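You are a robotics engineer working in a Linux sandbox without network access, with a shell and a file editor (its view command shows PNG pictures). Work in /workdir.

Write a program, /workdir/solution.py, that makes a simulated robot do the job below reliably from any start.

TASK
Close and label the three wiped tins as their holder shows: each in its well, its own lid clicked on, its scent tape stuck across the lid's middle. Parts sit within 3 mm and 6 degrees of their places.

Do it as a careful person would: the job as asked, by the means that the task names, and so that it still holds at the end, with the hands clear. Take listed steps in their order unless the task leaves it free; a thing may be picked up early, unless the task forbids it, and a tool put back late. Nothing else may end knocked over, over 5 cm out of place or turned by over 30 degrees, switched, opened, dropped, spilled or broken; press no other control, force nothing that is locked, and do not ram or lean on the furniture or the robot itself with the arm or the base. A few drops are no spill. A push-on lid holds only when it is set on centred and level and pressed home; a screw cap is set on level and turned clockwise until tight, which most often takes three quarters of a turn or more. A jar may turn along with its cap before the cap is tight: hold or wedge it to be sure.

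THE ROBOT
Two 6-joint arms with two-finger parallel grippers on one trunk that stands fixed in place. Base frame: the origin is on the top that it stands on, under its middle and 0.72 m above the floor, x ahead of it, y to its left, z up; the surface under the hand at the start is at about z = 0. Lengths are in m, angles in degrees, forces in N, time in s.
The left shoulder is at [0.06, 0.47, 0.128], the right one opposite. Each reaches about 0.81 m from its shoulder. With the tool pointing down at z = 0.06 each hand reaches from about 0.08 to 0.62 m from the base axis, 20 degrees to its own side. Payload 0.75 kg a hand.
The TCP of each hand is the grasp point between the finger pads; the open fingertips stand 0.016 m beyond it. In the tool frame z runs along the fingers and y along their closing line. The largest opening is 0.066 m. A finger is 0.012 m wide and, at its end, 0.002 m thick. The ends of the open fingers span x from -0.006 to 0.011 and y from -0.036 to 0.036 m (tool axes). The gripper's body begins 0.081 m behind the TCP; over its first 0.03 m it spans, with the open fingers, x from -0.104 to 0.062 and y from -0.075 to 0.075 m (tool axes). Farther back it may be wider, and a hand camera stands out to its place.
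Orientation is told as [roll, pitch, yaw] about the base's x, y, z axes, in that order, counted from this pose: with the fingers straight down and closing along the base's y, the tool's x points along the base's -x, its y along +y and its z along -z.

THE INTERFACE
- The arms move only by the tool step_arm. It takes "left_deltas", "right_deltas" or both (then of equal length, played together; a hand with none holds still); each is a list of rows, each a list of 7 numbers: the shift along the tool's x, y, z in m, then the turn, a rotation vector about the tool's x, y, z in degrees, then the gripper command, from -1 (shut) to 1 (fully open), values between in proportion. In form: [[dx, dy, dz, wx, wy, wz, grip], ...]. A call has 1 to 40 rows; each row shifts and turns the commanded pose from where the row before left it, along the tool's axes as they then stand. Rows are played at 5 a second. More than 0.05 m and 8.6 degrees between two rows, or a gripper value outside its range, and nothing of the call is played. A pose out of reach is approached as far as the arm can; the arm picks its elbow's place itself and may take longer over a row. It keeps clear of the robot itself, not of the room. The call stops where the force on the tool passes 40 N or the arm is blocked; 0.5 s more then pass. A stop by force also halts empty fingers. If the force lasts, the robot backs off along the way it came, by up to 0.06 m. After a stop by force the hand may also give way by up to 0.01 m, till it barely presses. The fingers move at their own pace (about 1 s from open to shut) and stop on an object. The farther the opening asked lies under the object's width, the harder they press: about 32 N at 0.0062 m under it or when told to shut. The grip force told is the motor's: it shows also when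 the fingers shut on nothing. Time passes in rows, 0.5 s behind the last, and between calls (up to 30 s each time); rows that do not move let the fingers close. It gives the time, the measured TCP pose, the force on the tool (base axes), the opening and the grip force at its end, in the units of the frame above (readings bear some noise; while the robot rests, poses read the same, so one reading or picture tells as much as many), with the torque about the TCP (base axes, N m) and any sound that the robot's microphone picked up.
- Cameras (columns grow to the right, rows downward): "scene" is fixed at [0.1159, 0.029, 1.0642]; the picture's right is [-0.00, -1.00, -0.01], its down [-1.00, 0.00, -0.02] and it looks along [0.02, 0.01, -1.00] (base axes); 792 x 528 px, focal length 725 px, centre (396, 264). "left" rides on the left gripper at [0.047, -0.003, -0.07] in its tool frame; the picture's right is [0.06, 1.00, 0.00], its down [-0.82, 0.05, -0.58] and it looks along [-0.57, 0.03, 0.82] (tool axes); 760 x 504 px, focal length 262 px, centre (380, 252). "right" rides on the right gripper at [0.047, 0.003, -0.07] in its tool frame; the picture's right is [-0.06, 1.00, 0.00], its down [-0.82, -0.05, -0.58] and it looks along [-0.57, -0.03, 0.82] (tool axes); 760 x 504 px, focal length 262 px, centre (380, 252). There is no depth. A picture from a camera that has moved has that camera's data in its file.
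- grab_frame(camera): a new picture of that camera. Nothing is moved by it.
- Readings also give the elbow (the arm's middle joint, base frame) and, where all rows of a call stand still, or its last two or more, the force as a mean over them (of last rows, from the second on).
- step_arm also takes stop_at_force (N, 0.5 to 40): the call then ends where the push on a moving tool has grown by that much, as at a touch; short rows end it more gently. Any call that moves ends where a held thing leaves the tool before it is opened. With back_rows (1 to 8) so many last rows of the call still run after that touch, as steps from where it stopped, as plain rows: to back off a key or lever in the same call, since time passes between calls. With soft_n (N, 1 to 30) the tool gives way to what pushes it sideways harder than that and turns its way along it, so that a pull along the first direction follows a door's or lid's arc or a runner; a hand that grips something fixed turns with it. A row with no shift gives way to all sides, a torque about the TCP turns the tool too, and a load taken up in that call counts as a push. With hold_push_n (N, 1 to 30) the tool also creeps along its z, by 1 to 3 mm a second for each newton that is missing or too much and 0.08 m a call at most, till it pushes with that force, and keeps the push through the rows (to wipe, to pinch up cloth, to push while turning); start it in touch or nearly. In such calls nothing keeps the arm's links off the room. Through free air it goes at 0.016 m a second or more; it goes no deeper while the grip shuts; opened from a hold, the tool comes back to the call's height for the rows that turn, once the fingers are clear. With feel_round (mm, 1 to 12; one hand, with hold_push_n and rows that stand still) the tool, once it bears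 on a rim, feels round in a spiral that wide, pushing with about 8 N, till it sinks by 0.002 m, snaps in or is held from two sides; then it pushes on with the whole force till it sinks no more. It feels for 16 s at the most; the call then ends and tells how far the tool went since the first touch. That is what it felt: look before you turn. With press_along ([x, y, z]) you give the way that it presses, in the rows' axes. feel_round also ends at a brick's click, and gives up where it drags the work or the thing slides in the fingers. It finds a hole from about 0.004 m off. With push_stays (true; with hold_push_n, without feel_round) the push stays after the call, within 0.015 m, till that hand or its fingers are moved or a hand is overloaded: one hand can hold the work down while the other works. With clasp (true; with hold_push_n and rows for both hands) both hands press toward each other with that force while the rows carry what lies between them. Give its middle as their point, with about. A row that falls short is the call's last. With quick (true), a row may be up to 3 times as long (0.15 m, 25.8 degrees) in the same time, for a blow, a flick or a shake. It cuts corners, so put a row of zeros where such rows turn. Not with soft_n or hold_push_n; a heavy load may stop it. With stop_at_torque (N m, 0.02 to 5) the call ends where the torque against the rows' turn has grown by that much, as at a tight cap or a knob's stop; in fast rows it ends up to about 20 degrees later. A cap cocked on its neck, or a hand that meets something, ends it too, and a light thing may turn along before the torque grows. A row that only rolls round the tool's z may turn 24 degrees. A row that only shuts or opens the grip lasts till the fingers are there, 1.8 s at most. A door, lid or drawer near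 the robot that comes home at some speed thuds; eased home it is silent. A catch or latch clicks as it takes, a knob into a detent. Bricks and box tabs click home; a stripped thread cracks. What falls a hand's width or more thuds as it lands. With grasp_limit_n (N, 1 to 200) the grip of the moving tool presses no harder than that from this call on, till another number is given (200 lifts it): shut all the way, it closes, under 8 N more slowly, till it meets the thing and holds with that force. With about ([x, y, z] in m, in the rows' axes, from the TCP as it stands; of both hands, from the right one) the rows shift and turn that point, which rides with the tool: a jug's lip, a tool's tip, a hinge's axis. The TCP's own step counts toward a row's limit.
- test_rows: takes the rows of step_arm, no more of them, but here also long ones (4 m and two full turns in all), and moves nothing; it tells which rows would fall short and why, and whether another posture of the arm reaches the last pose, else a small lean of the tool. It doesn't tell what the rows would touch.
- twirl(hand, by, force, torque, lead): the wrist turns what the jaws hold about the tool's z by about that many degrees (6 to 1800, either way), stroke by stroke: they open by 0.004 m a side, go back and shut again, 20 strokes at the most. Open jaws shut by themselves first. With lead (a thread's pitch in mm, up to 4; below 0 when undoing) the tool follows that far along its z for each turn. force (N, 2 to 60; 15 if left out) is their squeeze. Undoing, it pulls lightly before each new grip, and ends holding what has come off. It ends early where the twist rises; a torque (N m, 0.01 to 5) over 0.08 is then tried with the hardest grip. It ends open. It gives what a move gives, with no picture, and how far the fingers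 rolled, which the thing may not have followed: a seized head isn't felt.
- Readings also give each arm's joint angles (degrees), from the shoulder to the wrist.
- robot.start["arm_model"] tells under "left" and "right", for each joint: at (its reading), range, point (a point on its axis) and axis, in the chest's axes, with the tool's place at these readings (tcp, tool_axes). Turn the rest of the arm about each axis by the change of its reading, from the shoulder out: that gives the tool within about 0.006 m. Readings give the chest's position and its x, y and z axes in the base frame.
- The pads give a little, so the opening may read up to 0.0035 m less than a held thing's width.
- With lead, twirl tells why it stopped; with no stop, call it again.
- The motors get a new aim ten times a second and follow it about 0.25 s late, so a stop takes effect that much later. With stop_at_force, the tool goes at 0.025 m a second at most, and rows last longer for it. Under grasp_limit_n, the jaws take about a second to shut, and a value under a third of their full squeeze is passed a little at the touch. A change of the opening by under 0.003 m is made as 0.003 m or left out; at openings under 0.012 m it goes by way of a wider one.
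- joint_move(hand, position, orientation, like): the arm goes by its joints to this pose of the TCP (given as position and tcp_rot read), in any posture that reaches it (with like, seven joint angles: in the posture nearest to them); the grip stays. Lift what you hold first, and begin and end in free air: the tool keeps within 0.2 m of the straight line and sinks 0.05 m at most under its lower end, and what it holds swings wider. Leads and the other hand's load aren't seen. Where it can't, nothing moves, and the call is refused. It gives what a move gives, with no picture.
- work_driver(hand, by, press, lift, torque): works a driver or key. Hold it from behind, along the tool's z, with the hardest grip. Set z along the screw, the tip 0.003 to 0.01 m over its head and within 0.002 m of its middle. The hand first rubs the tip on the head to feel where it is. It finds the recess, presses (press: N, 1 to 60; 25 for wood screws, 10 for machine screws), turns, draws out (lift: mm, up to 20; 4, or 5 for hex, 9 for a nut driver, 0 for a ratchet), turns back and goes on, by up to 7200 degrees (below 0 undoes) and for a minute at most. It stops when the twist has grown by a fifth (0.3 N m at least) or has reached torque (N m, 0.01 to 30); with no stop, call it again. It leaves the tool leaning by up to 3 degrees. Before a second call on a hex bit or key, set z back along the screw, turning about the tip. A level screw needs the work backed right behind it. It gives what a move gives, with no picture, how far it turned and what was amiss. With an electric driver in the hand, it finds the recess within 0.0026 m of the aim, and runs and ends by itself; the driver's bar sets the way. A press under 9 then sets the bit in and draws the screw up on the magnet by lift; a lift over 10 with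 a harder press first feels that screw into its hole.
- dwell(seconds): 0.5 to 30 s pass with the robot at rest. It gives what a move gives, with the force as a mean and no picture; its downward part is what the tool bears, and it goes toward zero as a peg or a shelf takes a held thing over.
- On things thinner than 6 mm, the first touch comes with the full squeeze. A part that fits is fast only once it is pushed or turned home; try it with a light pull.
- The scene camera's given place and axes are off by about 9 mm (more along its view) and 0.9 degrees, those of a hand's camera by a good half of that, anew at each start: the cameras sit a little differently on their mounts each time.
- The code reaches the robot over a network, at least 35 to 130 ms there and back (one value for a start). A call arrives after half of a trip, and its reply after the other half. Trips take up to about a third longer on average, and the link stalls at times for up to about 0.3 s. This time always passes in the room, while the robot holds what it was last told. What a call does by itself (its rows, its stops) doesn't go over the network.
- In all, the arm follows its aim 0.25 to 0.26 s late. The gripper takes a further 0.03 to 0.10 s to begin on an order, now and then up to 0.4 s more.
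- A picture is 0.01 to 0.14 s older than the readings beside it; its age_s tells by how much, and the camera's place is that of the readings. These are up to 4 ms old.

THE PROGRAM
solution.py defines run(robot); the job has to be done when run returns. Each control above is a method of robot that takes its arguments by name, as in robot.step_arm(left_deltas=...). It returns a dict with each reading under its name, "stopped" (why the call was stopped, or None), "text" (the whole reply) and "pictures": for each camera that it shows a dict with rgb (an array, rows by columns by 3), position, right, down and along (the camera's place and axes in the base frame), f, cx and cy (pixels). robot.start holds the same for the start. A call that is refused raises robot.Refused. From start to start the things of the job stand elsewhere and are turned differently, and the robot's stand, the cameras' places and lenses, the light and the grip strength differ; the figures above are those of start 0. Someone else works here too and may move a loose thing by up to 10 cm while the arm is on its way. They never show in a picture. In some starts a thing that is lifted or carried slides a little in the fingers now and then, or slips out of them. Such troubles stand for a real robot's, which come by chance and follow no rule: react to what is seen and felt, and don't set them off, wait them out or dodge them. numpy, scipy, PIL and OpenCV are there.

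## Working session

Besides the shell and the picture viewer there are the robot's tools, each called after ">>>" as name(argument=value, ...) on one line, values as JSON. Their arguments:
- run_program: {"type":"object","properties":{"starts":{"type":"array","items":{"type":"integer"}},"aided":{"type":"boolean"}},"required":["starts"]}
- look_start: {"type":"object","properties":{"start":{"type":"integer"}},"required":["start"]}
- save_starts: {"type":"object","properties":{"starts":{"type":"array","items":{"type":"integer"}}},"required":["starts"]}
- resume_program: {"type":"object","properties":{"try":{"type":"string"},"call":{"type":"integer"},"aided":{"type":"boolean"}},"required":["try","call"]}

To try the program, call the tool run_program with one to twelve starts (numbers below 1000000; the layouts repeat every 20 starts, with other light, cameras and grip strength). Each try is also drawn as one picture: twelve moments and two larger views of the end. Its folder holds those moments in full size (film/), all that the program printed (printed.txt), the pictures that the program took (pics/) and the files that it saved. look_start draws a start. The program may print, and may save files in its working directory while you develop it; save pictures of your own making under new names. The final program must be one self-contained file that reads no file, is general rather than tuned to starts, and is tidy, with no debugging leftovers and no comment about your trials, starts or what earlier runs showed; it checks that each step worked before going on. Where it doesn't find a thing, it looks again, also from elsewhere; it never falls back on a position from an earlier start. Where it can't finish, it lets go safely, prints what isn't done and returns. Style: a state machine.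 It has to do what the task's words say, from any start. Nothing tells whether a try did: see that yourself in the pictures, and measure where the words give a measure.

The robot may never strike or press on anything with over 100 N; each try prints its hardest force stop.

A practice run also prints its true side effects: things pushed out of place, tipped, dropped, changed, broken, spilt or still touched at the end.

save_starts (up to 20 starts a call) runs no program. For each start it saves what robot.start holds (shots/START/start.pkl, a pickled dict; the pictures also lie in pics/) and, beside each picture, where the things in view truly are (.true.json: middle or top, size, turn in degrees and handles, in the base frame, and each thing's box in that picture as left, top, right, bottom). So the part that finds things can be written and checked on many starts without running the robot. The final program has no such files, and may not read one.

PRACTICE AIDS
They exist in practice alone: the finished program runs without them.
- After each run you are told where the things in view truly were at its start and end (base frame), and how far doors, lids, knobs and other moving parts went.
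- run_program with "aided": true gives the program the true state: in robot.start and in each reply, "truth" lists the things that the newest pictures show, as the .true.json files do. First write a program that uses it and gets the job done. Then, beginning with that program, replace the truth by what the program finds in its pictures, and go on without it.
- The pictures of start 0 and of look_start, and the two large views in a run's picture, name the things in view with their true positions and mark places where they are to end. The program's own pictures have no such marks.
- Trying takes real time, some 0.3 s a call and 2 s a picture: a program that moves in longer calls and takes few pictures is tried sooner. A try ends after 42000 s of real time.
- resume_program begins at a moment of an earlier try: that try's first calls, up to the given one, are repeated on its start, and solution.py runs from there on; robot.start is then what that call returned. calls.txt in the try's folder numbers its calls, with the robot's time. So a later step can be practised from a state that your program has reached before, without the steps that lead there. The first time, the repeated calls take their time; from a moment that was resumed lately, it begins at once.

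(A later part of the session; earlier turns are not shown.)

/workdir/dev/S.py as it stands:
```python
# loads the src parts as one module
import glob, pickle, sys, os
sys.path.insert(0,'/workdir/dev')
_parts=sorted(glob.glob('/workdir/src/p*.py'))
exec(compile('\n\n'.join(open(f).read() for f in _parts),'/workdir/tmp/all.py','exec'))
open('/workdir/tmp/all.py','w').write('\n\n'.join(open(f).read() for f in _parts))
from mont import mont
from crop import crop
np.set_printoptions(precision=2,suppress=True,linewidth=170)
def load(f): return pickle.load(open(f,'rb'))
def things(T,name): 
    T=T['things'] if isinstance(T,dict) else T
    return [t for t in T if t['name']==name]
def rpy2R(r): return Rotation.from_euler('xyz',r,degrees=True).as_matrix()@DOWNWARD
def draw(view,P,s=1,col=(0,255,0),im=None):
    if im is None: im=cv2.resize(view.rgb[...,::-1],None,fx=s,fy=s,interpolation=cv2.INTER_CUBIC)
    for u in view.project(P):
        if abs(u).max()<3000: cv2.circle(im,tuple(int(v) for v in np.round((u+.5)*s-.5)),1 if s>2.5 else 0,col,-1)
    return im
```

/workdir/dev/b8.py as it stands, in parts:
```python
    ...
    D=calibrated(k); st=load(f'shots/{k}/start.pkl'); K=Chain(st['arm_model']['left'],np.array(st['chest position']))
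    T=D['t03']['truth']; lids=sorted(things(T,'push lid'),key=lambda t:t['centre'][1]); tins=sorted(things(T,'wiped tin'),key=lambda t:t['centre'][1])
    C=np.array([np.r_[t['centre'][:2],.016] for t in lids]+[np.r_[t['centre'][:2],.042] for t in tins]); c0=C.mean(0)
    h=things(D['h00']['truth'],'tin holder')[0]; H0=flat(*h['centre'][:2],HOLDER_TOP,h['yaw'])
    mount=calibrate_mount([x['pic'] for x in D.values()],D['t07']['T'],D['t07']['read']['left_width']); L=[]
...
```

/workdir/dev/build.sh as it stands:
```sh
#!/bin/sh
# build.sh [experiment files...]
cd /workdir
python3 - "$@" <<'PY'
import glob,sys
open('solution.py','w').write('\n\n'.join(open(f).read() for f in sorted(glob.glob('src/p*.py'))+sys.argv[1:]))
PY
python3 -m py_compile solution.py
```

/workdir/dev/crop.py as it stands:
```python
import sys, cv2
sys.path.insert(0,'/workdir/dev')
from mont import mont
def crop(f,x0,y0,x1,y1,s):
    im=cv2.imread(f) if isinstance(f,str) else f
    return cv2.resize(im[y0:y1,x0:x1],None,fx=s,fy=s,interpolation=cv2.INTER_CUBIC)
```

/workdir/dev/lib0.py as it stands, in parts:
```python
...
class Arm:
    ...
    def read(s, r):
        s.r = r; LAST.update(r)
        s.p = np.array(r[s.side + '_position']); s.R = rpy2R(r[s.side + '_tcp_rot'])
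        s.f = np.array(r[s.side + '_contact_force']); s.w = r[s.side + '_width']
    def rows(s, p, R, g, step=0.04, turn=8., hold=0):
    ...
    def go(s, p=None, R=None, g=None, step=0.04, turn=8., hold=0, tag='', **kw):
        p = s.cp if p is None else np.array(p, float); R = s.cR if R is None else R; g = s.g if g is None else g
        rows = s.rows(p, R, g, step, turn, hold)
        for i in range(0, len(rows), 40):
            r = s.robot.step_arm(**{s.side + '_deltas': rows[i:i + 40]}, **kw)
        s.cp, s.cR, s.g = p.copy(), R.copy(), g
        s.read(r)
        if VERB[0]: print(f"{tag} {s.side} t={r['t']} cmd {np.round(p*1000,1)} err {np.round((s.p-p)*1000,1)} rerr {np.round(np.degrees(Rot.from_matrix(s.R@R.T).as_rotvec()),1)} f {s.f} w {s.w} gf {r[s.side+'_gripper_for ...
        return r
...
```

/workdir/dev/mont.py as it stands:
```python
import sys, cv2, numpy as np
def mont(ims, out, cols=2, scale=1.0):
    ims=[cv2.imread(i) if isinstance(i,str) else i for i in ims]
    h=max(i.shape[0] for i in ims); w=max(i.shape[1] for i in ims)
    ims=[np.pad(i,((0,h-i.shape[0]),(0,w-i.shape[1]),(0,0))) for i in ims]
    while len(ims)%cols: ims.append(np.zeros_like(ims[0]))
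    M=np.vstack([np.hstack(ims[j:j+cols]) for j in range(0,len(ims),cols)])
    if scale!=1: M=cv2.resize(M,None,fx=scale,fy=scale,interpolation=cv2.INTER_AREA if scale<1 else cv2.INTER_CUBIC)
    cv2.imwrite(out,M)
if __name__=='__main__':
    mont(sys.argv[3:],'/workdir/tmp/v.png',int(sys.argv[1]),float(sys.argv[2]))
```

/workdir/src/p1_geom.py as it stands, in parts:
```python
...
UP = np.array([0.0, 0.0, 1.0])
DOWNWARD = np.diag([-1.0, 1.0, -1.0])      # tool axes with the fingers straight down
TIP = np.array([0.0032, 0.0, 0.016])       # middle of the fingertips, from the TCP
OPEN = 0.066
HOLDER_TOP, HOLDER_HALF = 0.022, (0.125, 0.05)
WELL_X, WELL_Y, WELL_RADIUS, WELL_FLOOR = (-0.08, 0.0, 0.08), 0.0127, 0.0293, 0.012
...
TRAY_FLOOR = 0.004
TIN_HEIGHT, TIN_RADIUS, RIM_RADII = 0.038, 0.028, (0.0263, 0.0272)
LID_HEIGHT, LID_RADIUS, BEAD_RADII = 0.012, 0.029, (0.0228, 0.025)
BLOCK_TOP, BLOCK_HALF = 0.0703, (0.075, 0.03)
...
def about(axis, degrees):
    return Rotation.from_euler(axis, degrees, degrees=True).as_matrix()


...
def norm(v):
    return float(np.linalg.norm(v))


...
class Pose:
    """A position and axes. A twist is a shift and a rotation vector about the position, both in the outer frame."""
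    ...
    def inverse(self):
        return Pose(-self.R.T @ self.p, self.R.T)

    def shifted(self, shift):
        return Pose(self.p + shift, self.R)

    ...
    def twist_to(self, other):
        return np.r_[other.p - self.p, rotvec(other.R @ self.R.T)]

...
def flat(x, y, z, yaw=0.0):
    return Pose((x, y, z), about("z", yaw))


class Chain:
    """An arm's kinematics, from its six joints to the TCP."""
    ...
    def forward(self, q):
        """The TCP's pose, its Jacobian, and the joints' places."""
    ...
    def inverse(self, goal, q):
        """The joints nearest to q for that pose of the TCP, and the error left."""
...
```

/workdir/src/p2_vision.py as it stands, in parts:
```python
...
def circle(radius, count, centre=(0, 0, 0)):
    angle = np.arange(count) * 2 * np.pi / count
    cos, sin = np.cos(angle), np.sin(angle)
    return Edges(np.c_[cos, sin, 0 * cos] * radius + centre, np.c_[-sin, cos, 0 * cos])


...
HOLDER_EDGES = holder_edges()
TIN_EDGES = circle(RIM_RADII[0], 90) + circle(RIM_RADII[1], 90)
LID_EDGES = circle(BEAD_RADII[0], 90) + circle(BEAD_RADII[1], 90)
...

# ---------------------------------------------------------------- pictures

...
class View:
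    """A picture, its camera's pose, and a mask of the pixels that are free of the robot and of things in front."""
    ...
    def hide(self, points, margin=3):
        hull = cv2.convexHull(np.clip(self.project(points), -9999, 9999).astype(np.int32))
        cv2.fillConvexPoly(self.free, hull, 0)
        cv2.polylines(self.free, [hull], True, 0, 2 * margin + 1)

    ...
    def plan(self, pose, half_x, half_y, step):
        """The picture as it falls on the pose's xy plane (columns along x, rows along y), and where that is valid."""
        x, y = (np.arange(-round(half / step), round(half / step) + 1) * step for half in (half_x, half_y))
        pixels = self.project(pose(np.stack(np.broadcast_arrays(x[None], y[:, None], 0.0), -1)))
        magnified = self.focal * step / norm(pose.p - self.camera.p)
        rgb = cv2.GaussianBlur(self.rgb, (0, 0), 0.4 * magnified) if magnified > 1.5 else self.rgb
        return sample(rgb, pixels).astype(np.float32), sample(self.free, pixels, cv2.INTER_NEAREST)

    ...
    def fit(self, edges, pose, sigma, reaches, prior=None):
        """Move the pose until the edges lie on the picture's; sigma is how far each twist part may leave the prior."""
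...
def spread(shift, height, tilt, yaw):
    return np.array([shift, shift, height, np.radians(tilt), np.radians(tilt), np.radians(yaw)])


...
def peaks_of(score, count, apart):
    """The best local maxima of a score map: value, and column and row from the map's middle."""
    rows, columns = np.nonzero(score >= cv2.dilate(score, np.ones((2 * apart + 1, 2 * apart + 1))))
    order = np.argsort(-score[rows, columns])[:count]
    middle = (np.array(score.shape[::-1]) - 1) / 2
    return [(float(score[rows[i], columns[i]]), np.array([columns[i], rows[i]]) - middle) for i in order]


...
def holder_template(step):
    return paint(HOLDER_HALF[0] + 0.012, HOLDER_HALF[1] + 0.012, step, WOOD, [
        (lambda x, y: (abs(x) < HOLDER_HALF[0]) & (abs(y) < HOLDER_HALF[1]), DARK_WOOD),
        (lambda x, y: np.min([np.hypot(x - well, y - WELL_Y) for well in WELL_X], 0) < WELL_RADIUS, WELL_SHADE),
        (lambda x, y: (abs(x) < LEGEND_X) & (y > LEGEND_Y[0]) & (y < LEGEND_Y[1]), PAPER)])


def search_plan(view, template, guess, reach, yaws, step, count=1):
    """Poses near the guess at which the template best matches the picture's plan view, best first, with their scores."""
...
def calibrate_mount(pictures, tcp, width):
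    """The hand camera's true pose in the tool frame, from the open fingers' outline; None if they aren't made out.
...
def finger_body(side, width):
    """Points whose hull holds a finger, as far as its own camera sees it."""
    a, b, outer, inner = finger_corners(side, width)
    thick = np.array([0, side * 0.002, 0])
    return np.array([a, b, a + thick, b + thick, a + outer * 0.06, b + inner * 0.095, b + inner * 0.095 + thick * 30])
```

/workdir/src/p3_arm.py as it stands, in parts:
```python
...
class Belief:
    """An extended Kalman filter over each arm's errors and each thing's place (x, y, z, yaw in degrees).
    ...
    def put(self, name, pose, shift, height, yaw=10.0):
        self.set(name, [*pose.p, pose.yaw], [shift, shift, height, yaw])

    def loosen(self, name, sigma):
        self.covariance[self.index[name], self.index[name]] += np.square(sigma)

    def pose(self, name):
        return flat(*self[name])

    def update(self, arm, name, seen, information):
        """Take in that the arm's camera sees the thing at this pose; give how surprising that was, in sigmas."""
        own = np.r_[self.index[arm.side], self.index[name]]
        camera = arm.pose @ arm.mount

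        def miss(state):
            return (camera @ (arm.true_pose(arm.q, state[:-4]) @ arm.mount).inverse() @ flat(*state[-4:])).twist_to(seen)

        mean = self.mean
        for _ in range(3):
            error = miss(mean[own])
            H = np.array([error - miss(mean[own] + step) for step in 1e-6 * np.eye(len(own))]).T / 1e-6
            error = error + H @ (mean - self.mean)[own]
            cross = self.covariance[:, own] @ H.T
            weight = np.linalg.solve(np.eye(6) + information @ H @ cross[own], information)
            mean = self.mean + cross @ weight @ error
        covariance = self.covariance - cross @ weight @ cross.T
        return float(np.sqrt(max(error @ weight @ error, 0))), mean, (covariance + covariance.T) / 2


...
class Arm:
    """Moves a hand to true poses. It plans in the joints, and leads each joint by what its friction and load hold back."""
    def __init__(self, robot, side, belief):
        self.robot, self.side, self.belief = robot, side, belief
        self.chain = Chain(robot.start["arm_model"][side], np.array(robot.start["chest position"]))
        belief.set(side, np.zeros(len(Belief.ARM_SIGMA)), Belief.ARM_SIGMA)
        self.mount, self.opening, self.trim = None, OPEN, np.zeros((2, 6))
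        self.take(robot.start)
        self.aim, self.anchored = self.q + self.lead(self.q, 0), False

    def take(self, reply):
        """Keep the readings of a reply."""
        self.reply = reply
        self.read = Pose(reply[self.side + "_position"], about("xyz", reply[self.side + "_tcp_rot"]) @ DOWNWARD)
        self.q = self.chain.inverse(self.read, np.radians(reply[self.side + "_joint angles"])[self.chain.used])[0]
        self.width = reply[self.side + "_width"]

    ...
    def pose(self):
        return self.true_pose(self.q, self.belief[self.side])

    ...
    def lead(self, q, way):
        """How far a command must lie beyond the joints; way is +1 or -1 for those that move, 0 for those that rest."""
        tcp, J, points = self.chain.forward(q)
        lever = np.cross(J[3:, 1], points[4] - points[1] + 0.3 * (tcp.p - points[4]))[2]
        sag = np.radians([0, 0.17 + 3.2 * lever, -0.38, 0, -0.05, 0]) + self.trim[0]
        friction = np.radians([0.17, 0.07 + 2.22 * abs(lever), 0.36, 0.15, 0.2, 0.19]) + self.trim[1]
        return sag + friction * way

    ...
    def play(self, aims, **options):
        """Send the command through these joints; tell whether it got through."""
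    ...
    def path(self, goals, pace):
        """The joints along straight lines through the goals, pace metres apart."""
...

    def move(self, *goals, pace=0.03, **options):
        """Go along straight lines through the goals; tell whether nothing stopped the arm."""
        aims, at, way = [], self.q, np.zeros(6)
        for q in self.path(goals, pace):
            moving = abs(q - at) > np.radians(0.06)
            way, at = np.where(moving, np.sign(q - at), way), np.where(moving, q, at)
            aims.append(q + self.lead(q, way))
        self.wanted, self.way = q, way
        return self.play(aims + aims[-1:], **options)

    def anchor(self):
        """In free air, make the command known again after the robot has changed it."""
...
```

```bash
cd /workdir && head -62 runs/010_start0/printed.txt
```

```text
rest [ 0.41 -0.29 -0.71 -0.1  -0.25  0.52]
rest [ 0.41 -0.29 -0.71 -0.1  -0.25  0.52]
rest [ 0.41 -0.29 -0.71 -0.1  -0.25  0.52]
tiny 0.002 [ 0.42 -0.29 -0.71 -0.1  -0.25  0.53]
tiny 0.002 [ 0.42 -0.28 -0.71 -0.1  -0.25  0.53]
tiny 0.002 [ 0.42 -0.28 -0.7  -0.09 -0.25  0.53]
tiny 0.002 [ 0.42 -0.28 -0.7  -0.09 -0.24  0.53]
tiny 0.002 [ 0.42 -0.28 -0.7  -0.09 -0.24  0.53]
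tiny 0.002 [ 0.43 -0.28 -0.7  -0.09 -0.24  0.54]
tiny 0.002 [ 0.43 -0.27 -0.7  -0.09 -0.24  0.54]
tiny 0.002 [ 0.43 -0.27 -0.69 -0.08 -0.24  0.54]
tiny 0.002 [ 0.43 -0.27 -0.69 -0.08 -0.23  0.54]
tiny 0.002 [ 0.43 -0.27 -0.69 -0.08 -0.23  0.54]
tiny 0.03 [ 0.29 -0.2  -0.79 -0.01  0.03  0.39]
tiny 0.03 [ 0.3  -0.22 -0.69  0.02  0.04  0.4 ]
tiny 0.03 [ 0.25 -0.22 -0.62  0.04  0.28  0.36]
tiny 0.03 [ 0.25 -0.17 -0.6  -0.07  0.34  0.38]
tiny 0.03 [ 0.28 -0.14 -0.57 -0.04  0.37  0.41]
tiny 0.03 [ 0.31 -0.11 -0.54 -0.01  0.4   0.44]
tiny 0.03 [ 0.23 -0.02 -0.61  0.02  0.47  0.36]
tiny 0.03 [ 0.19 -0.3  -0.47  0.03 -0.11  0.33]
tiny 0.03 [ 0.22 -0.27 -0.44  0.06 -0.08  0.36]
tiny 0.03 [ 0.25 -0.25 -0.44  0.09 -0.01  0.39]
0 0 [ 1.49 -0.33  1.65] [-0.13 -0.08 -0.22 -0.07  0.03 -0.4 ] [-1. -1.  1. -1. -1. -1.]
0 1 [ 0.29 -0.23  0.45] [-0.   -0.05 -0.02 -0.04 -0.07  0.31] [1. 1. 1. 1. 0. 1.]
0 2 [-0.31  0.17  0.25] [ 0.01  0.02 -0.07  0.04  0.19 -0.1 ] [ 0.  0.  0.  0.  1. -1.]
0 3 [-0.21 -0.03 -1.45] [ 0.    0.02  0.27  0.05 -0.37  0.19] [ 0.  0.  1.  0. -1.  1.]
0 4 [-0.11 -0.03 -0.55] [ 0.02  0.03  0.07 -0.   -0.1  -0.18] [ 0.  0. -1.  0.  1. -1.]
1 0 [0.98 1.19 0.4 ] [-0.2  -0.27  0.32  0.02 -0.28 -0.5 ] [-1.  1. -1.  0.  1. -1.]
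1 1 [0.48 0.49 0.7 ] [-0.11 -0.12  0.04  0.05 -0.01  0.18] [ 1.  1. -1.  0.  1.  1.]
1 2 [0.18 0.29 0.3 ] [-0.04 -0.04  0.    0.    0.04  0.16] [ 1.  1.  0.  0.  0. -1.]
1 3 [ 0.38 -0.41  0.  ] [ 0.    0.01 -0.02 -0.04 -0.13 -0.09] [ 0.  0.  0.  0.  0. -1.]
1 4 [-0.32  0.69  0.1 ] [-0.    0.   -0.02 -0.02  0.24  0.2 ] [0. 0. 0. 0. 1. 1.]
2 0 [ 1.24  0.35 -0.18] [-0.19  0.01  0.02  0.05 -0.12  0.1 ] [ 1. -1.  1.  0.  1.  1.]
2 1 [-0.06  0.05  0.82] [ 0.06 -0.17  0.09 -0.12 -0.11  0.08] [ 1.  0.  0.  0.  1. -1.]
2 2 [ 0.14 -0.15  0.62] [-0.09 -0.07 -0.02  0.19 -0.03 -0.13] [-1.  1. -1.  1.  1. -1.]
2 3 [ 0.14  0.15 -0.28] [-0.09 -0.02  0.09  0.14 -0.1  -0.12] [ 1.  1.  0. -1.  0.  1.]
2 4 [ 0.34 -0.45  0.82] [-0.07  0.05 -0.24  0.14  0.15 -0.1 ] [ 1.  0. -1. -1.  1.  1.]
3 0 [0.85 0.19 1.41] [-0.01 -0.17 -0.05 -0.23 -0.    0.15] [ 1. -1.  1. -1. -1.  1.]
3 1 [-0.55 -0.31  0.61] [ 0.07 -0.08 -0.01  0.05  0.   -0.14] [ 0.  1.  0.  1.  0. -1.]
3 2 [-0.25 -0.31  0.21] [-0.01 -0.01 -0.03  0.14 -0.01 -0.05] [-1.  1.  0.  0.  0.  1.]
3 3 [0.75 0.29 0.31] [-0.02 -0.06  0.02 -0.19 -0.05  0.12] [ 0.  0.  0. -1.  0.  0.]
3 4 [0.45 0.19 0.31] [-0.02 -0.04 -0.01 -0.09  0.    0.1 ] [ 0.  0.  0.  1.  0. -1.]
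4 0 [-1.38 -0.81 -0.69] [ 0.18 -0.06  0.23  0.1  -0.34  0.25] [-1.  1.  1.  1. -1. -1.]
4 1 [-0.48 -0.11 -1.09] [ 0.02 -0.08  0.32  0.1  -0.42 -0.01] [-1.  1. -1. -1.  1. -1.]
4 2 [-0.48 -0.01 -1.09] [ 0.01 -0.09  0.35  0.1  -0.43 -0.01] [ 0.  1. -1. -1.  1.  0.]
4 3 [-0.48 -0.01 -1.09] [ 0.01 -0.09  0.35  0.1  -0.43 -0.01] [ 0.  1. -1. -1.  1.  0.]
4 4 [-0.48 -0.01 -1.09] [ 0.01 -0.09  0.35  0.1  -0.43 -0.01] [ 0.  1. -1. -1.  1.  0.]
5 0 [-0.11 -0.14 -0.89] [ 0.   -0.01  0.19  0.05 -0.27  0.09] [ 1.  1. -1. -1.  1.  1.]
5 1 [ 0.29 -0.14  0.21] [-0.03  0.04 -0.1  -0.    0.06 -0.03] [ 0.  0. -1.  0.  1. -1.]
5 2 [ 0.39 -0.14 -1.69] [-0.02  0.04  0.27 -0.05 -0.44 -0.01] [ 0.  0.  1.  0. -1.  0.]
5 3 [ 0.09  0.06 -0.59] [ 0.01  0.08 -0.01 -0.05  0.02  0.02] [ 0.  0. -1.  0.  1.  0.]
5 4 [-0.21 -0.04 -0.49] [ 0.01  0.1  -0.05  0.05  0.09 -0.  ] [ 0. -1.  0.  0.  0.  0.]
6 0 [-1.01  0.86  0.88] [ 0.08 -0.41  0.42 -0.01 -0.23  0.18] [ 1. -1.  1.  0.  1.  1.]
6 1 [-1.01  1.16  0.18] [ 0.06 -0.29  0.38  0.   -0.09  0.16] [-1.  1. -1.  0.  1. -1.]
6 2 [-0.91  0.86 -0.42] [ 0.08 -0.15  0.3  -0.04 -0.06  0.19] [ 0.  1. -1.  0.  1. -1.]
6 3 [-0.41 -0.24 -0.22] [ 0.11 -0.01  0.06 -0.09 -0.09  0.22] [-1.  1. -1.  0.  0. -1.]
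6 4 [-0.61  0.36 -0.42] [ 0.03 -0.01  0.1   0.05  0.05  0.12] [-1.  0. -1.  1.  1. -1.]
7 0 [-0.22  0.19  0.36] [-0.03 -0.18  0.18  0.09 -0.18 -0.04] [-1. -1.  1.  0.  1. -1.]
7 1 [-0.22  0.49  0.16] [ 0.02 -0.2   0.25 -0.04 -0.18  0.02] [ 0.  1. -1. -1.  1.  0.]
7 2 [-0.22  0.49  0.16] [ 0.02 -0.2   0.25 -0.04 -0.18  0.02] [ 0.  1. -1.  0.  1.  0.]
7 3 [-0.22  0.49  0.16] [ 0.02 -0.2   0.25 -0.04 -0.18  0.02] [ 0.  1. -1.  0.  1.  0.]
```

```bash
cd /workdir && cat > dev/c1.py <<'EOF'
from S import *
st=load('shots/0/start.pkl'); L=load('runs/007_start0/log.pkl'); U=np.array([1e3,1e3,1e3,57.3,57.3,57.3])
for side,k in (('left',0),('left',1),('right',2)):
    K=Chain(st['arm_model'][side],np.array(st['chest position'])); M=[l for l in L if l['side']==side and l['k']==k]
    for seg in (M[4:8],M[14:22]):
        lag=np.mean([l['qc']-l['q'] for l in seg],0)
        for l in seg:
            a=K.forward(l['qc'])[0]; b=K.forward(l['q']+lag)[0]; print(side,k,a.p*1e3,a.twist_to(b)*U,b.p*1e3)
        print()
EOF
python3 dev/c1.py
```

```text
left 0 [238.21 386.02 149.97] [-0.47 -0.08 -0.66  0.07  0.05 -0.15] [237.73 385.94 149.31]
left 0 [234.17 384.83 146.82] [-0.15 -0.07 -0.08 -0.1  -0.   -0.24] [234.02 384.76 146.74]
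left 0 [230.09 383.71 143.76] [ 0.22  0.27  0.31  0.12 -0.05  0.24] [230.31 383.98 144.08]
left 0 [225.97 382.65 140.81] [ 0.43 -0.16  0.41 -0.09  0.    0.15] [226.4  382.5  141.21]

left 0 [246.12 388.61 156.56] [-0.37 -0.8   0.28  0.04  0.07 -0.05] [245.75 387.81 156.84]
left 0 [250. 390. 160.] [ 0.38 -0.38 -0.5  -0.21 -0.09 -0.05] [250.38 389.62 159.5 ]
left 0 [253.82 391.46 163.53] [-0.03  0.04 -0.72 -0.    0.07  0.04] [253.79 391.5  162.82]
left 0 [257.57 392.98 167.16] [ 0.02  0.42 -0.8  -0.2   0.02  0.12] [257.59 393.4  166.36]
left 0 [261.26 394.57 170.88] [ 0.19  0.42  0.02 -0.02 -0.02  0.11] [261.45 394.99 170.91]
left 0 [264.88 396.22 174.7 ] [ 0.44  0.37  0.85  0.03 -0.07  0.2 ] [265.32 396.59 175.55]
left 0 [268.43 397.94 178.6 ] [-0.11 -0.09  0.07  0.17 -0.01 -0.21] [268.32 397.85 178.67]
left 0 [271.9  399.71 182.6 ] [-0.63  0.02  0.8   0.19  0.05 -0.13] [271.27 399.74 183.39]

left 1 [233.96  52.35 144.51] [ 0.34  0.33 -0.12  0.17  0.1   0.  ] [234.31  52.68 144.39]
left 1 [228.61  53.35 139.52] [-0.08  0.33 -0.14  0.   -0.21  0.02] [228.53  53.68 139.39]
left 1 [223.26  54.45 134.64] [-0.52 -0.18 -0.34  0.01  0.2  -0.  ] [222.74  54.27 134.3 ]
left 1 [217.91  55.66 129.84] [ 0.25 -0.49  0.56 -0.19 -0.08 -0.01] [218.16  55.17 130.4 ]

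left 1 [244.66  50.67 154.74] [-0.4  -0.36  1.83 -0.04 -0.13  0.06] [244.26  50.31 156.57]
left 1 [250.  50. 160.] [-0.21 -0.25  1.17 -0.39 -0.12  0.05] [249.79  49.75 161.17]
left 1 [255.33  49.44 165.35] [ 0.2   0.12 -0.61 -0.15  0.22  0.1 ] [255.53  49.56 164.73]
left 1 [260.64  49.   170.78] [ 0.09  0.63 -0.99  0.18  0.07  0.07] [260.73  49.62 169.79]
left 1 [265.94  48.67 176.3 ] [ 0.67 -0.04 -0.7   0.09  0.04  0.11] [266.61  48.63 175.61]
left 1 [271.22  48.46 181.92] [ 0.16 -0.19  0.17  0.19  0.02  0.14] [271.37  48.26 182.08]
left 1 [276.47  48.36 187.61] [-0.02 -0.21  0.25 -0.01 -0.01 -0.36] [276.45  48.15 187.86]
left 1 [281.7   48.39 193.39] [-0.45  0.19 -1.2   0.16 -0.1  -0.15] [281.25  48.57 192.2 ]

right 2 [246.33 117.15 124.34] [0.52 0.34 0.56 0.09 0.   0.07] [246.85 117.49 124.9 ]
right 2 [241.7  115.88 115.9 ] [-0.06  0.13 -1.12 -0.17  0.15 -0.07] [241.64 116.   114.78]
right 2 [237.04 114.45 107.53] [ 0.02  0.06  0.15  0.01 -0.28 -0.01] [237.06 114.5  107.67]
right 2 [232.36 112.86  99.21] [-0.42 -0.54  0.45  0.07  0.11 -0.  ] [231.94 112.32  99.67]

right 2 [255.48 119.21 141.39] [-0.16 -0.25  5.79  0.55 -0.2   0.2 ] [255.32 118.96 147.18]
right 2 [260. 120. 150.] [-0.44 -0.28  0.82  0.17 -0.09  0.28] [259.56 119.72 150.82]
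right 2 [264.48 120.63 158.66] [-0.04  0.44 -1.38  0.04  0.14 -0.27] [264.44 121.07 157.28]
right 2 [268.91 121.1  167.37] [ 0.02  0.12 -0.92 -0.16  0.1  -0.18] [268.94 121.22 166.45]
right 2 [273.3  121.41 176.13] [ 0.3  -0.15 -0.41 -0.16  0.01 -0.05] [273.6  121.26 175.72]
right 2 [277.63 121.56 184.93] [ 0.5   0.09 -0.74 -0.09  0.14 -0.09] [278.13 121.65 184.18]
right 2 [281.91 121.55 193.77] [-0.46  0.2  -2.4  -0.24 -0.04  0.01] [281.45 121.75 191.37]
right 2 [286.13 121.39 202.64] [ 0.42  0.22 -0.78 -0.08 -0.05  0.09] [286.56 121.6  201.87]
```

```bash
cd /workdir && python3 - <<'EOF'
s=open('src/p3_arm.py').read()
s=s.replace("""        self.mount, self.opening, self.trim = None, OPEN, np.zeros((2, 6))
""","""        self.mount, self.opening = None, OPEN
""").replace(" + self.trim[0]","").replace(" + self.trim[1]","")
s=s.replace('''    def move(self, *goals, pace=0.03, **options):
        """Go along straight lines through the goals; tell whether nothing stopped the arm."""
        aims, at, way = [], self.q, np.zeros(6)
        for q in self.path(goals, pace):
            moving = abs(q - at) > np.radians(0.06)
            way, at = np.where(moving, np.sign(q - at), way), np.where(moving, q, at)
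            aims.append(q + self.lead(q, way))
        self.wanted, self.way = q, way
        return self.play(aims + aims[-1:], **options)
''','''    def move(self, *goals, pace=0.03, extra=0.0, **options):
        """Go along straight lines through the goals; tell whether nothing stopped the arm."""
        aims, at, way = [], self.q, np.zeros(6)
        for q in self.path(goals, pace):
            moving = abs(q - at) > np.radians(0.06)
            way, at = np.where(moving, np.sign(q - at), way), np.where(moving, q, at)
            aims.append(q + self.lead(q, way) + extra)
        arrived = self.play(aims + aims[-1:], **options)
        self.shortfall = np.where((q - self.q) * way > 0, q - self.q, 0)
        return arrived

    def settle(self, goal, within=0.0006, tries=6):
        """Correct the hand's place until it is within so many metres of the goal; tell whether it got there."""
        extra = np.zeros(6)
        for _ in range(tries):
            miss = self.pose.twist_to(goal)
            if norm(miss[:3]) < within and norm(miss[3:]) < 20 * within:
                return True
            self.move(goal, pace=0.015, extra=extra)
            extra = np.where(self.shortfall * extra >= 0, extra, 0) * (self.shortfall != 0) + 0.7 * self.shortfall
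            extra = np.clip(extra, -0.006, 0.006)
        return norm(self.pose.p - goal.p) < 2 * within

    def grip(self, opening, rows=2):
        self.opening = opening
        self.play([self.aim] * rows)
''')
s=s.replace('''        covariance = self.covariance - cross @ weight @ cross.T
        return float(np.sqrt(max(error @ weight @ error, 0))), mean, (covariance + covariance.T) / 2
''','''        surprise = float(np.sqrt(max(error @ weight @ error, 0)))
        if surprise < gate:
            covariance = self.covariance - cross @ weight @ cross.T
            self.mean, self.covariance = mean, (covariance + covariance.T) / 2
        self.surprise = surprise
        return surprise < gate
''').replace('''    def update(self, arm, name, seen, information):
        """Take in that the arm's camera sees the thing at this pose; give how surprising that was, in sigmas."""
        own = np.r_[self.index[arm.side], self.index[name]]
        camera = arm.pose @ arm.mount
''','''    def update(self, arm, name, camera, seen, information, gate=6.0):
        """Take in that the arm's camera, if it had this pose, sees the thing there; unless that is too surprising."""
        own = np.r_[self.index[arm.side], self.index[name]]
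''')
open('src/p3_arm.py','w').write(s)

s=open('src/p2_vision.py').read()
s+='''

def ring_scores(view, frame, radii, half, step):
    """For each place in the frame's plane, how well the picture's edges run round it between these radii."""
    border = round(0.032 / step)
    rgb, valid = view.plan(frame, half + border * step, half + border * step, step)
    valid = cv2.erode(valid, np.ones((3, 3))).astype(np.float32)
    smooth = cv2.GaussianBlur(np.sqrt(rgb + 4), (0, 0), 0.7)
    gx, gy = cv2.Sobel(smooth, -1, 1, 0) / 8, cv2.Sobel(smooth, -1, 0, 1) / 8
    weight = valid / ((gx * gx + gy * gy).sum(2) + 0.02)
    x, y = np.meshgrid(*[np.arange(-border, border + 1) * step] * 2)
    radius, angle = np.hypot(x, y), np.arctan2(y, x)
    ring = np.exp(-0.5 * ((radius - np.clip(radius, *radii)) / (0.7 * step)) ** 2)

    def total(image, kernel):
        return cv2.filter2D(image, -1, (kernel / ring.sum()).astype(np.float32))[border:-border, border:-border]

    score = total((gx * gx - gy * gy).sum(2) * weight, ring * np.cos(2 * angle))
    score += total((2 * gx * gy).sum(2) * weight, ring * np.sin(2 * angle))
    return score / np.sqrt(np.maximum(total(valid, ring), 0.3))


def cylinder(top, radius, height):
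    """Points round a cylinder that hangs from this pose."""
    rim = circle(radius, 24).points
    return top(np.vstack([rim, rim - UP * height]))


def degraded(fit, camera, shift, along, tilt):
    """A fit's information, allowing for errors of the model: a shift, a share of the distance, and a tilt in degrees."""
    ray = np.r_[fit.pose.p - camera.p, 0, 0, 0] * along
    noise = np.diag(np.square(spread(shift, shift, tilt, 0.3 * tilt))) + np.outer(ray, ray)
    return np.linalg.solve(np.eye(6) + fit.information @ noise, fit.information)
'''
open('src/p2_vision.py','w').write(s)
s=open('src/p1_geom.py').read()
s=s.replace("(0.0263, 0.0272)","(0.0257, 0.0265)").replace("(0.0228, 0.025)","(0.0235, 0.0252)")
open('src/p1_geom.py','w').write(s)
EOF
cat > dev/x0.py <<'EOF'
# experiment helpers on top of src
import pickle
np.set_printoptions(precision=2,suppress=True,linewidth=170)
U=np.array([1e3,1e3,1e3,57.3,57.3,57.3])
def things(T,name):
    T=T['things'] if isinstance(T,dict) else T
    return [t for t in T if t['name']==name]
def down(p,yaw=0,pitch=0,roll=0): return Pose(p,about('xyz',[roll,pitch,yaw])@DOWNWARD)
class X:
    def __init__(s,robot):
        s.robot=robot; s.B=Belief(); s.L=Arm(robot,'left',s.B); s.R=Arm(robot,'right',s.B); s.n=0; s.truth=robot.start.get('truth')
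    def pic(s,arm,tag=''):
        r=s.robot.grab_frame(camera=arm.side); s.truth=r.get('truth'); p=r['pictures'][arm.side]
        return p
    def look(s,arm,tag=''):
        p=s.pic(arm); v=View(p); v.camera=arm.pose@arm.mount; s.B.loosen(arm.side,Belief.ARM_DRIFT)
        for side in (-1,1): v.hide(arm.pose(finger_body(side,arm.width)),4)
        pickle.dump(dict(pic=p,cam=vars(v.camera),tool=vars(arm.pose),width=arm.width,truth=s.truth,q=arm.q,side=arm.side,mount=vars(arm.mount)),open(f'{s.n:03d}_{tag}.pkl','wb')); s.n+=1
        return v
    def holder(s,arm,v,wide=False):
        H=s.B.pose('holder')
        if wide:
            g=search_plan(v,holder_template(.003),H,.05,range(-8,9,4),.003,1)[0][1]
            f=max((v.fit(HOLDER_EDGES,Pose(v.camera.p+(g.p-v.camera.p)*k,g.R),spread(.03,.03,5,8),(12,8,5,3,2)) for k in (.93,1,1.07)),key=lambda f:f.agreeing)
        else: f=v.fit(HOLDER_EDGES,H,spread(.005,.005,2,2),(6,4,3,2))
        ok=f.quality>.5 and s.B.update(arm,'holder',v.camera,f.pose,degraded(f,v.camera,.00015,.002,.2))
        print('holder',arm.side,round(f.quality,2),f.visible,H.twist_to(f.pose)*U,ok,round(s.B.surprise,1)); v.camera=arm.pose@arm.mount
    def calibrate(s,arm):
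        sg=1 if arm.side=='left' else -1; H=s.B.pose('holder').p; shots=[]
        for d,e in ([((.03,.03,.17),(0,8,0)),((.0,.05,.15),(-60,0,-15)),((-.02,0,.15),(0,-15,0))] if sg>0 else [((.03,-.09,.17),(0,8,20)),((.0,-.08,.15),(60,0,25)),((-.02,-.06,.15),(0,-15,25))]):
            arm.move(down(H+d,*e)); shots.append((s.pic(arm),arm.reply))
        arm.mount=calibrate_mount([p for p,_ in shots],arm.read,arm.width); print('mount',arm.mount.p*1e3)
        for p,reply in shots:
            arm.take(reply); v=View(p); v.camera=arm.pose@arm.mount
            for side in (-1,1): v.hide(arm.pose(finger_body(side,arm.width)),4)
            s.holder(arm,v,True)
        print(arm.side,np.degrees(s.B[arm.side][:6]),s.B[arm.side][6:9]*1e3)
    def round(s,arm,v,name,reach=.012):
        P=s.B.pose(name); radii,E=(RIM_RADII,TIN_EDGES) if name[0]=='tin' else (BEAD_RADII,LID_EDGES)
        sc,pl=peaks_of(ring_scores(v,Pose(P.p),radii,reach,.0007),1,3)[0]
        f=v.fit(E,P.shifted(np.r_[pl*.0007,0]),spread(.003,.002,.7,1),(3,2,1.5))
        ok=s.B.update(arm,name,v.camera,f.pose,degraded(f,v.camera,.0002,.015,3))
        print(name,round(sc,2),round(f.quality,2),f.visible,P.twist_to(f.pose)*U,ok,round(s.B.surprise,1),s.B[name][:3]*1e3); v.camera=arm.pose@arm.mount
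    def inhand(s,arm,v,kind,held):
        f=v.fit(TIN_EDGES if kind=='tin' else LID_EDGES,arm.pose@held,spread(.002,.002,3,1),(6,4,3,2))
        h=arm.pose.inverse()@f.pose; print('inhand',round(f.quality,2),f.visible,held.p*1e3,held.twist_to(h)*U); return h
    def say(s,arm,tag): r=arm.reply; print(tag,arm.pose.p*1e3,'w',arm.width,'gf',r[arm.side+'_gripper_force'],'f',r[arm.side+'_contact_force'],r['stopped'],[l for l in r['text'].split('\n') if not l.startswith(('left_','right_','chest','t:','left joints','right joints'))])
    def tr(s,name,p):
        T=things(s.truth,name)
        if T: t=min(T,key=lambda t:norm(np.array(t['centre'][:2])-p[:2])); print('   truth',name,t['centre'],t.get('tilt'),t.get('yaw'),t.get('foot_top_z'),{k:v for k,v in t.items() if k not in ('name','centre','tilt','yaw','foot_top_z','size','box')})
    def start(s):
        h=things(s.truth,'tin holder')[0]; s.B.put('holder',flat(*h['centre'][:2],HOLDER_TOP,h['yaw']),.0004,.0001,.3)
        s.L.anchor(); s.R.anchor(); s.R.move(down([.25,-.4,.22])); s.L.move(down([.25,.45,.22]))
        s.truth=s.robot.grab_frame(camera='scene')['truth']
        for kind,name,z in (('tin','wiped tin',.042),('lid','push lid',.016)):
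            T=sorted(things(s.truth,name),key=lambda t:t['centre'][1])
            for c,t in zip(('black','gold','silver') if kind=='tin' else ('gold','silver','black'),T): s.B.put((kind,c),flat(*t['centre'][:2],z),.01,.0005)
        s.tapes=sorted(things(s.truth,'scent tape'),key=lambda t:t['centre'][1]); s.calibrate(s.L)
    def pick(s,name):
        A=s.L; kind=name[0]; depth=.021 if kind=='tin' else .009; P=s.B.pose(name)
        A.opening=OPEN; A.move(A.pose.shifted([0,0,max(0,.11-A.pose.p[2])]),down([*P.p[:2],.11]),down(P.p+[0,0,.045])); s.round(A,s.look(A,kind+'_above'),name)
        G=lambda h: down(s.B.pose(name).p+[0,0,h])@Pose(-TIP)
        A.settle(G(.006),.001); s.round(A,s.look(A,kind+'_near'),name,.004); A.settle(G(.006),.001)
        A.move(G(-depth),pace=.01); A.settle(G(-depth),.0008); s.say(A,'at')
        held=A.pose.inverse()@Pose(s.B.pose(name).p); held.p[1]=0
        A.grip(2*(TIN_RADIUS if kind=='tin' else LID_RADIUS)-.006,4); s.say(A,'shut')
        A.move(down([*A.pose.p[:2],.1])); h=s.inhand(A,s.look(A,kind+'_held'),kind,held); s.say(A,'up'); s.tr('wiped tin' if kind=='tin' else 'push lid',A.pose.p); print('   est',(A.pose@held).p*1e3,(A.pose@h).p*1e3)
        return held,h
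EOF
cat > dev/e7.py <<'EOF'
def run(robot):
    s=X(robot); s.start(); A=s.L; B=s.B
    for colour,wx in (('gold',-.08),('black',0),('silver',.08)):
        held,h=s.pick(('tin',colour)); held=Pose([h.p[0],0,held.p[2]],held.R)
        W=lambda z,dx=0: Pose(B.pose('holder')([wx,WELL_Y,0])+[dx,0,z+TIN_HEIGHT])@held.inverse()
        A.move(W(.04,.045)); v=s.look(A,'well'); v.hide(cylinder(A.pose@held,TIN_RADIUS,TIN_HEIGHT)); s.holder(A,v)
        A.move(W(.01)); A.settle(W(.003)); s.say(A,'over'); print(A.pose.twist_to(W(.003))*U)
        A.move(W(-.02),pace=.004); s.say(A,'in'); print(A.pose.twist_to(W(0))*U)
        A.move(A.pose); A.grip(OPEN,3); A.move(A.pose.shifted([0,0,.05])); B.put(('tin',colour),Pose((A.pose@held).p-[0,0,.05]),.002,.003)
        s.round(A,s.look(A,'seated'),('tin',colour),.005); s.tr('wiped tin',A.pose.p); print('   well',B.pose('holder')([wx,WELL_Y,0])*1e3)
    for k,(colour,wx) in enumerate((('gold',-.08),('black',0),('silver',.08))):
        held,h=s.pick(('lid',colour)); held=Pose([h.p[0],0,held.p[2]],held.R)
        W=lambda z,dx=0: Pose(B.pose(('tin',colour)).p+[dx,0,z+LID_HEIGHT])@held.inverse()
        A.move(W(.03,.055)); v=s.look(A,'tin'); v.hide(cylinder(A.pose@held,LID_RADIUS,LID_HEIGHT)); s.round(A,v,('tin',colour),.004)
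        A.move(W(.01)); A.settle(W(.003)); s.say(A,'over'); print(A.pose.twist_to(W(.003))*U)
        A.move(W(-.012),pace=.003); s.say(A,'on'); print(A.pose.twist_to(W(0))*U); s.look(A,'on'); s.tr('push lid',A.pose.p)
        for f in (10,20,30):
            A.play([A.aim]*8,hold_push_n=f); s.say(A,f'push {f}'); print(A.pose.twist_to(W(0))*U)
        s.look(A,'pressed'); s.tr('push lid',A.pose.p); s.tr('wiped tin',A.pose.p)
        A.grip(OPEN,3); A.move(A.pose.shifted([0,0,.05])); s.say(A,'up'); A.anchor(); s.look(A,'closed'); s.tr('push lid',A.pose.p)
EOF
dev/build.sh dev/x0.py dev/e7.py
```

```text
(no output)
```

>>> run_program(starts=[0], aided=true)

```text
start 0: the program ran to its end; ended at 200 s after 173 calls; force stops 0; side effects: none; picture: runs/011_start0/film.png
truly, at the start (base frame, m): tin holder middle [0.263, 0.105, 0.011], turned -88.0 degrees; wiped tin middle [0.339, 0.393, 0.023], turned -86.0 degrees; scent tape middle [0.253, -0.18, 0.07], turned 5.0 degrees; wiped tin middle [0.344, 0.317, 0.023], turned -86.0 degrees; scent tape middle [0.249, -0.084, 0.07], turned -2.0 degrees; wiped tin middle [0.334, 0.469, 0.023], turned -86.0 degrees; scent tape middle [0.251, -0.132, 0.07], turned 3.0 degrees; push lid middle [0.264, 0.312, 0.01], turned -86.0 degrees; push lid middle [0.254, 0.464, 0.01], turned -86.0 degrees; push lid middle [0.259, 0.388, 0.01], turned -86.0 degrees; tape block middle [0.278, -0.131, 0.035], turned -88.0 degrees; paper tissue middle [0.415, -0.087, 0.0], its own corners [[0.343, -0.074, 0.0], [0.397, -0.158, 0.0], [0.487, -0.101, 0.0], [0.433, -0.017, 0.0]], 100% lying open; crumpled tissue middle [0.355, 0.224, 0.009], its own corners [[0.328, 0.26, 0.006], [0.334, 0.197, 0.0], [0.382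, 0.194, 0.0], [0.376, 0.249, 0.001]], 61% lying open; scale light button middle [0.462, 0.033, 0.024], slid to -0.0 (shut 0.0, open 0.001); lighter middle [0.444, 0.268, 0.006], turned -60.0 degrees; scale tare button middle [0.46, 0.05, 0.024], slid to -0.0 (shut 0.0, open 0.001)
truly, at the end (base frame, m): tin holder middle [0.262, 0.108, 0.011], turned -87.0 degrees; wiped tin middle [0.271, 0.187, 0.029], turned -86.0 degrees; scent tape middle [0.253, -0.18, 0.07], turned 5.0 degrees; wiped tin middle [0.276, 0.107, 0.029], turned -86.0 degrees; scent tape middle [0.249, -0.084, 0.07], turned -2.0 degrees; wiped tin middle [0.281, 0.028, 0.029], turned -84.0 degrees; scent tape middle [0.251, -0.132, 0.07], turned 3.0 degrees; push lid middle [0.271, 0.187, 0.044], turned -88.0 degrees; push lid middle [0.276, 0.107, 0.044], turned -88.0 degrees; push lid middle [0.335, 0.428, 0.01], turned -77.0 degrees; tape block middle [0.278, -0.131, 0.035], turned -88.0 degrees; scale tare button middle [0.46, 0.05, 0.024], slid to -0.0 (shut 0.0, open 0.001); scale light button middle [0.462, 0.033, 0.024], slid to -0.0 (shut 0.0, open 0.001); scale power button middle [0.457, 0.067, 0.024], slid to -0.0 (shut 0.0, open 0.001); paper tissue middle [0.415, -0.087, 0.0], its own corners [[0.343, -0.074, 0.0], [0.397, -0.158, 0.0], [0.487, -0.101, 0.0], [0.433, -0.017, 0.0]], 100% lying open; crumpled tissue middle [0.355, 0.224, 0.009], its own corners [[0.328, 0.26, 0.006], [0.334, 0.197, 0.0], [0.382, 0.194, 0.0], [0.376, 0.249, 0.001]], 61% lying open
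truly, parts that move: scale light button slides from 0 (shut) to 1 (open) mm: -0 at the start, -0 to -0 on the way, -0 at the end; scale tare button slides from 0 (shut) to 1 (open) mm: -0 at the start, -0 to -0 on the way, -0 at the end; lighter button slides from 0 (shut) to 4 (open) mm: -0 at the start, -0 to -0 on the way, -0 at the end; scale power button slides from 0 (shut) to 1 (open) mm: -0 at the start, -0 to -0 on the way, -0 at the end; thermometer power button slides from 0 (shut) to 1 (open) mm: -0 at the start, -0 to -0 on the way, -0 at the end; thermometer hold button slides from 0 (shut) to 1 (open) mm: -0 at the start, -0 to -0 on the way, -0 at the end
r [281.34 105.52  70.53] w 0.0578 gf 31.5 f [-0.3, 1.0, -2.7] None []
[-0.07 -0.36  0.31 -0.24  0.09  0.05]
on [282.56 103.9   59.15] w 0.0578 gf 31.5 f [0.0, -1.6, 9.3] None []
[-1.29  1.26  8.69  0.17  0.26  0.22]
   truth push lid [0.278, 0.103, 0.046] 4 -88.0 [0.038, 0.055] {}
push 10 [282.45 104.02  58.08] w 0.0578 gf 30.9 f [-0.6, 1.2, 13.4] None []
[-1.19  1.14  9.76  0.37  0.25  0.22]
push 20 [281.62 104.25  55.91] w 0.0578 gf 31.4 f [-2.2, 1.3, 22.9] None ['heard: snap']
[-0.35  0.91 11.93  0.56  0.24  0.34]
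push 30 [282.82 103.76  37.29] w 0.0555 gf 13.2 f [3.0, -1.4, 20.0] None []
[-1.55  1.4  30.55  1.23  0.75  0.27]
   truth push lid [0.276, 0.103, 0.044] 0 -89.0 [0.038, 0.05] {}
   truth wiped tin [0.276, 0.103, 0.029] 0 -87.0 [0.01, 0.048] {}
up [279.55 105.66  67.38] w 0.0655 gf 0.1 f [0.2, 0.1, -6.9] None []
   truth push lid [0.275, 0.107, 0.044] 0 -88.0 [0.038, 0.05] {}
('lid', 'silver') 0.18 0.14 180 [-12.02  -2.65   1.43  -0.02  -0.08  -0.  ] True 1.3 [247.57 385.42  16.06]
('lid', 'silver') 0.11 0.08 180 [-4.19  4.36  0.33 -0.    0.   -0.  ] False 10.3 [247.57 385.42  16.06]
at [250.9  386.19  22.96] w 0.0655 gf 0.1 f [7.3, -4.3, -3.0] None []
shut [251.03 387.    23.09] w 0.0515 gf 0.0 f [6.7, -1.8, -4.3] None []
inhand 0.11 143 [3.32 0.   6.9 ] [ 0.64  0.05  0.45 -0.72 -0.44  0.  ]
up [251.71 386.79  99.2 ] w 0.0515 gf 0.1 f [1.0, -0.3, -7.3] None []
   truth push lid [0.335, 0.428, 0.01] 0 -77.0 [0.004, 0.016] {}
   est [248.39 386.79  92.3 ] [247.76 386.83  91.84]
('tin', 'silver') 0.72 0.68 108 [ 1.11  3.23  1.22  0.01 -0.    0.  ] True 3.8 [279.4   25.73  50.83]
over [282.94  26.28  72.64] w 0.0515 gf 0.0 f [-7.3, 12.4, -0.7] None []
[ 0.42 -0.54  0.09 -0.17 -0.06  0.11]
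on [282.94  25.69  65.11] w 0.0522 gf 2.4 f [-3.9, 5.5, 15.4] None []
[0.42 0.05 4.62 0.35 0.2  0.16]
   truth push lid [0.275, 0.107, 0.044] 0 -88.0 [0.038, 0.05] {}
push 10 [282.94  25.69  65.12] w 0.0521 gf 1.5 f [-3.5, 6.4, 12.9] None []
[ 0.42  0.05  4.61  0.36  0.19 -0.04]
push 20 [282.92  25.48  65.34] w 0.0524 gf 3.4 f [-0.5, 0.1, 22.5] None []
[ 0.44  0.25  4.39  0.78  0.36 -0.14]
push 30 [283.08  24.87  65.56] w 0.0534 gf 5.0 f [-1.7, 4.1, 33.0] None []
[ 0.28  0.86  4.17  1.2   0.54 -0.24]
   truth push lid [0.275, 0.107, 0.044] 0 -88.0 [0.038, 0.05] {}
   truth wiped tin [0.281, 0.028, 0.029] 0 -85.0 [0.01, 0.048] {}
up [282.49  23.54  80.56] w 0.0659 gf 0.0 f [-1.2, 0.7, -5.6] None []
   truth push lid [0.276, 0.107, 0.044] 0 -88.0 [0.038, 0.05] {}
```

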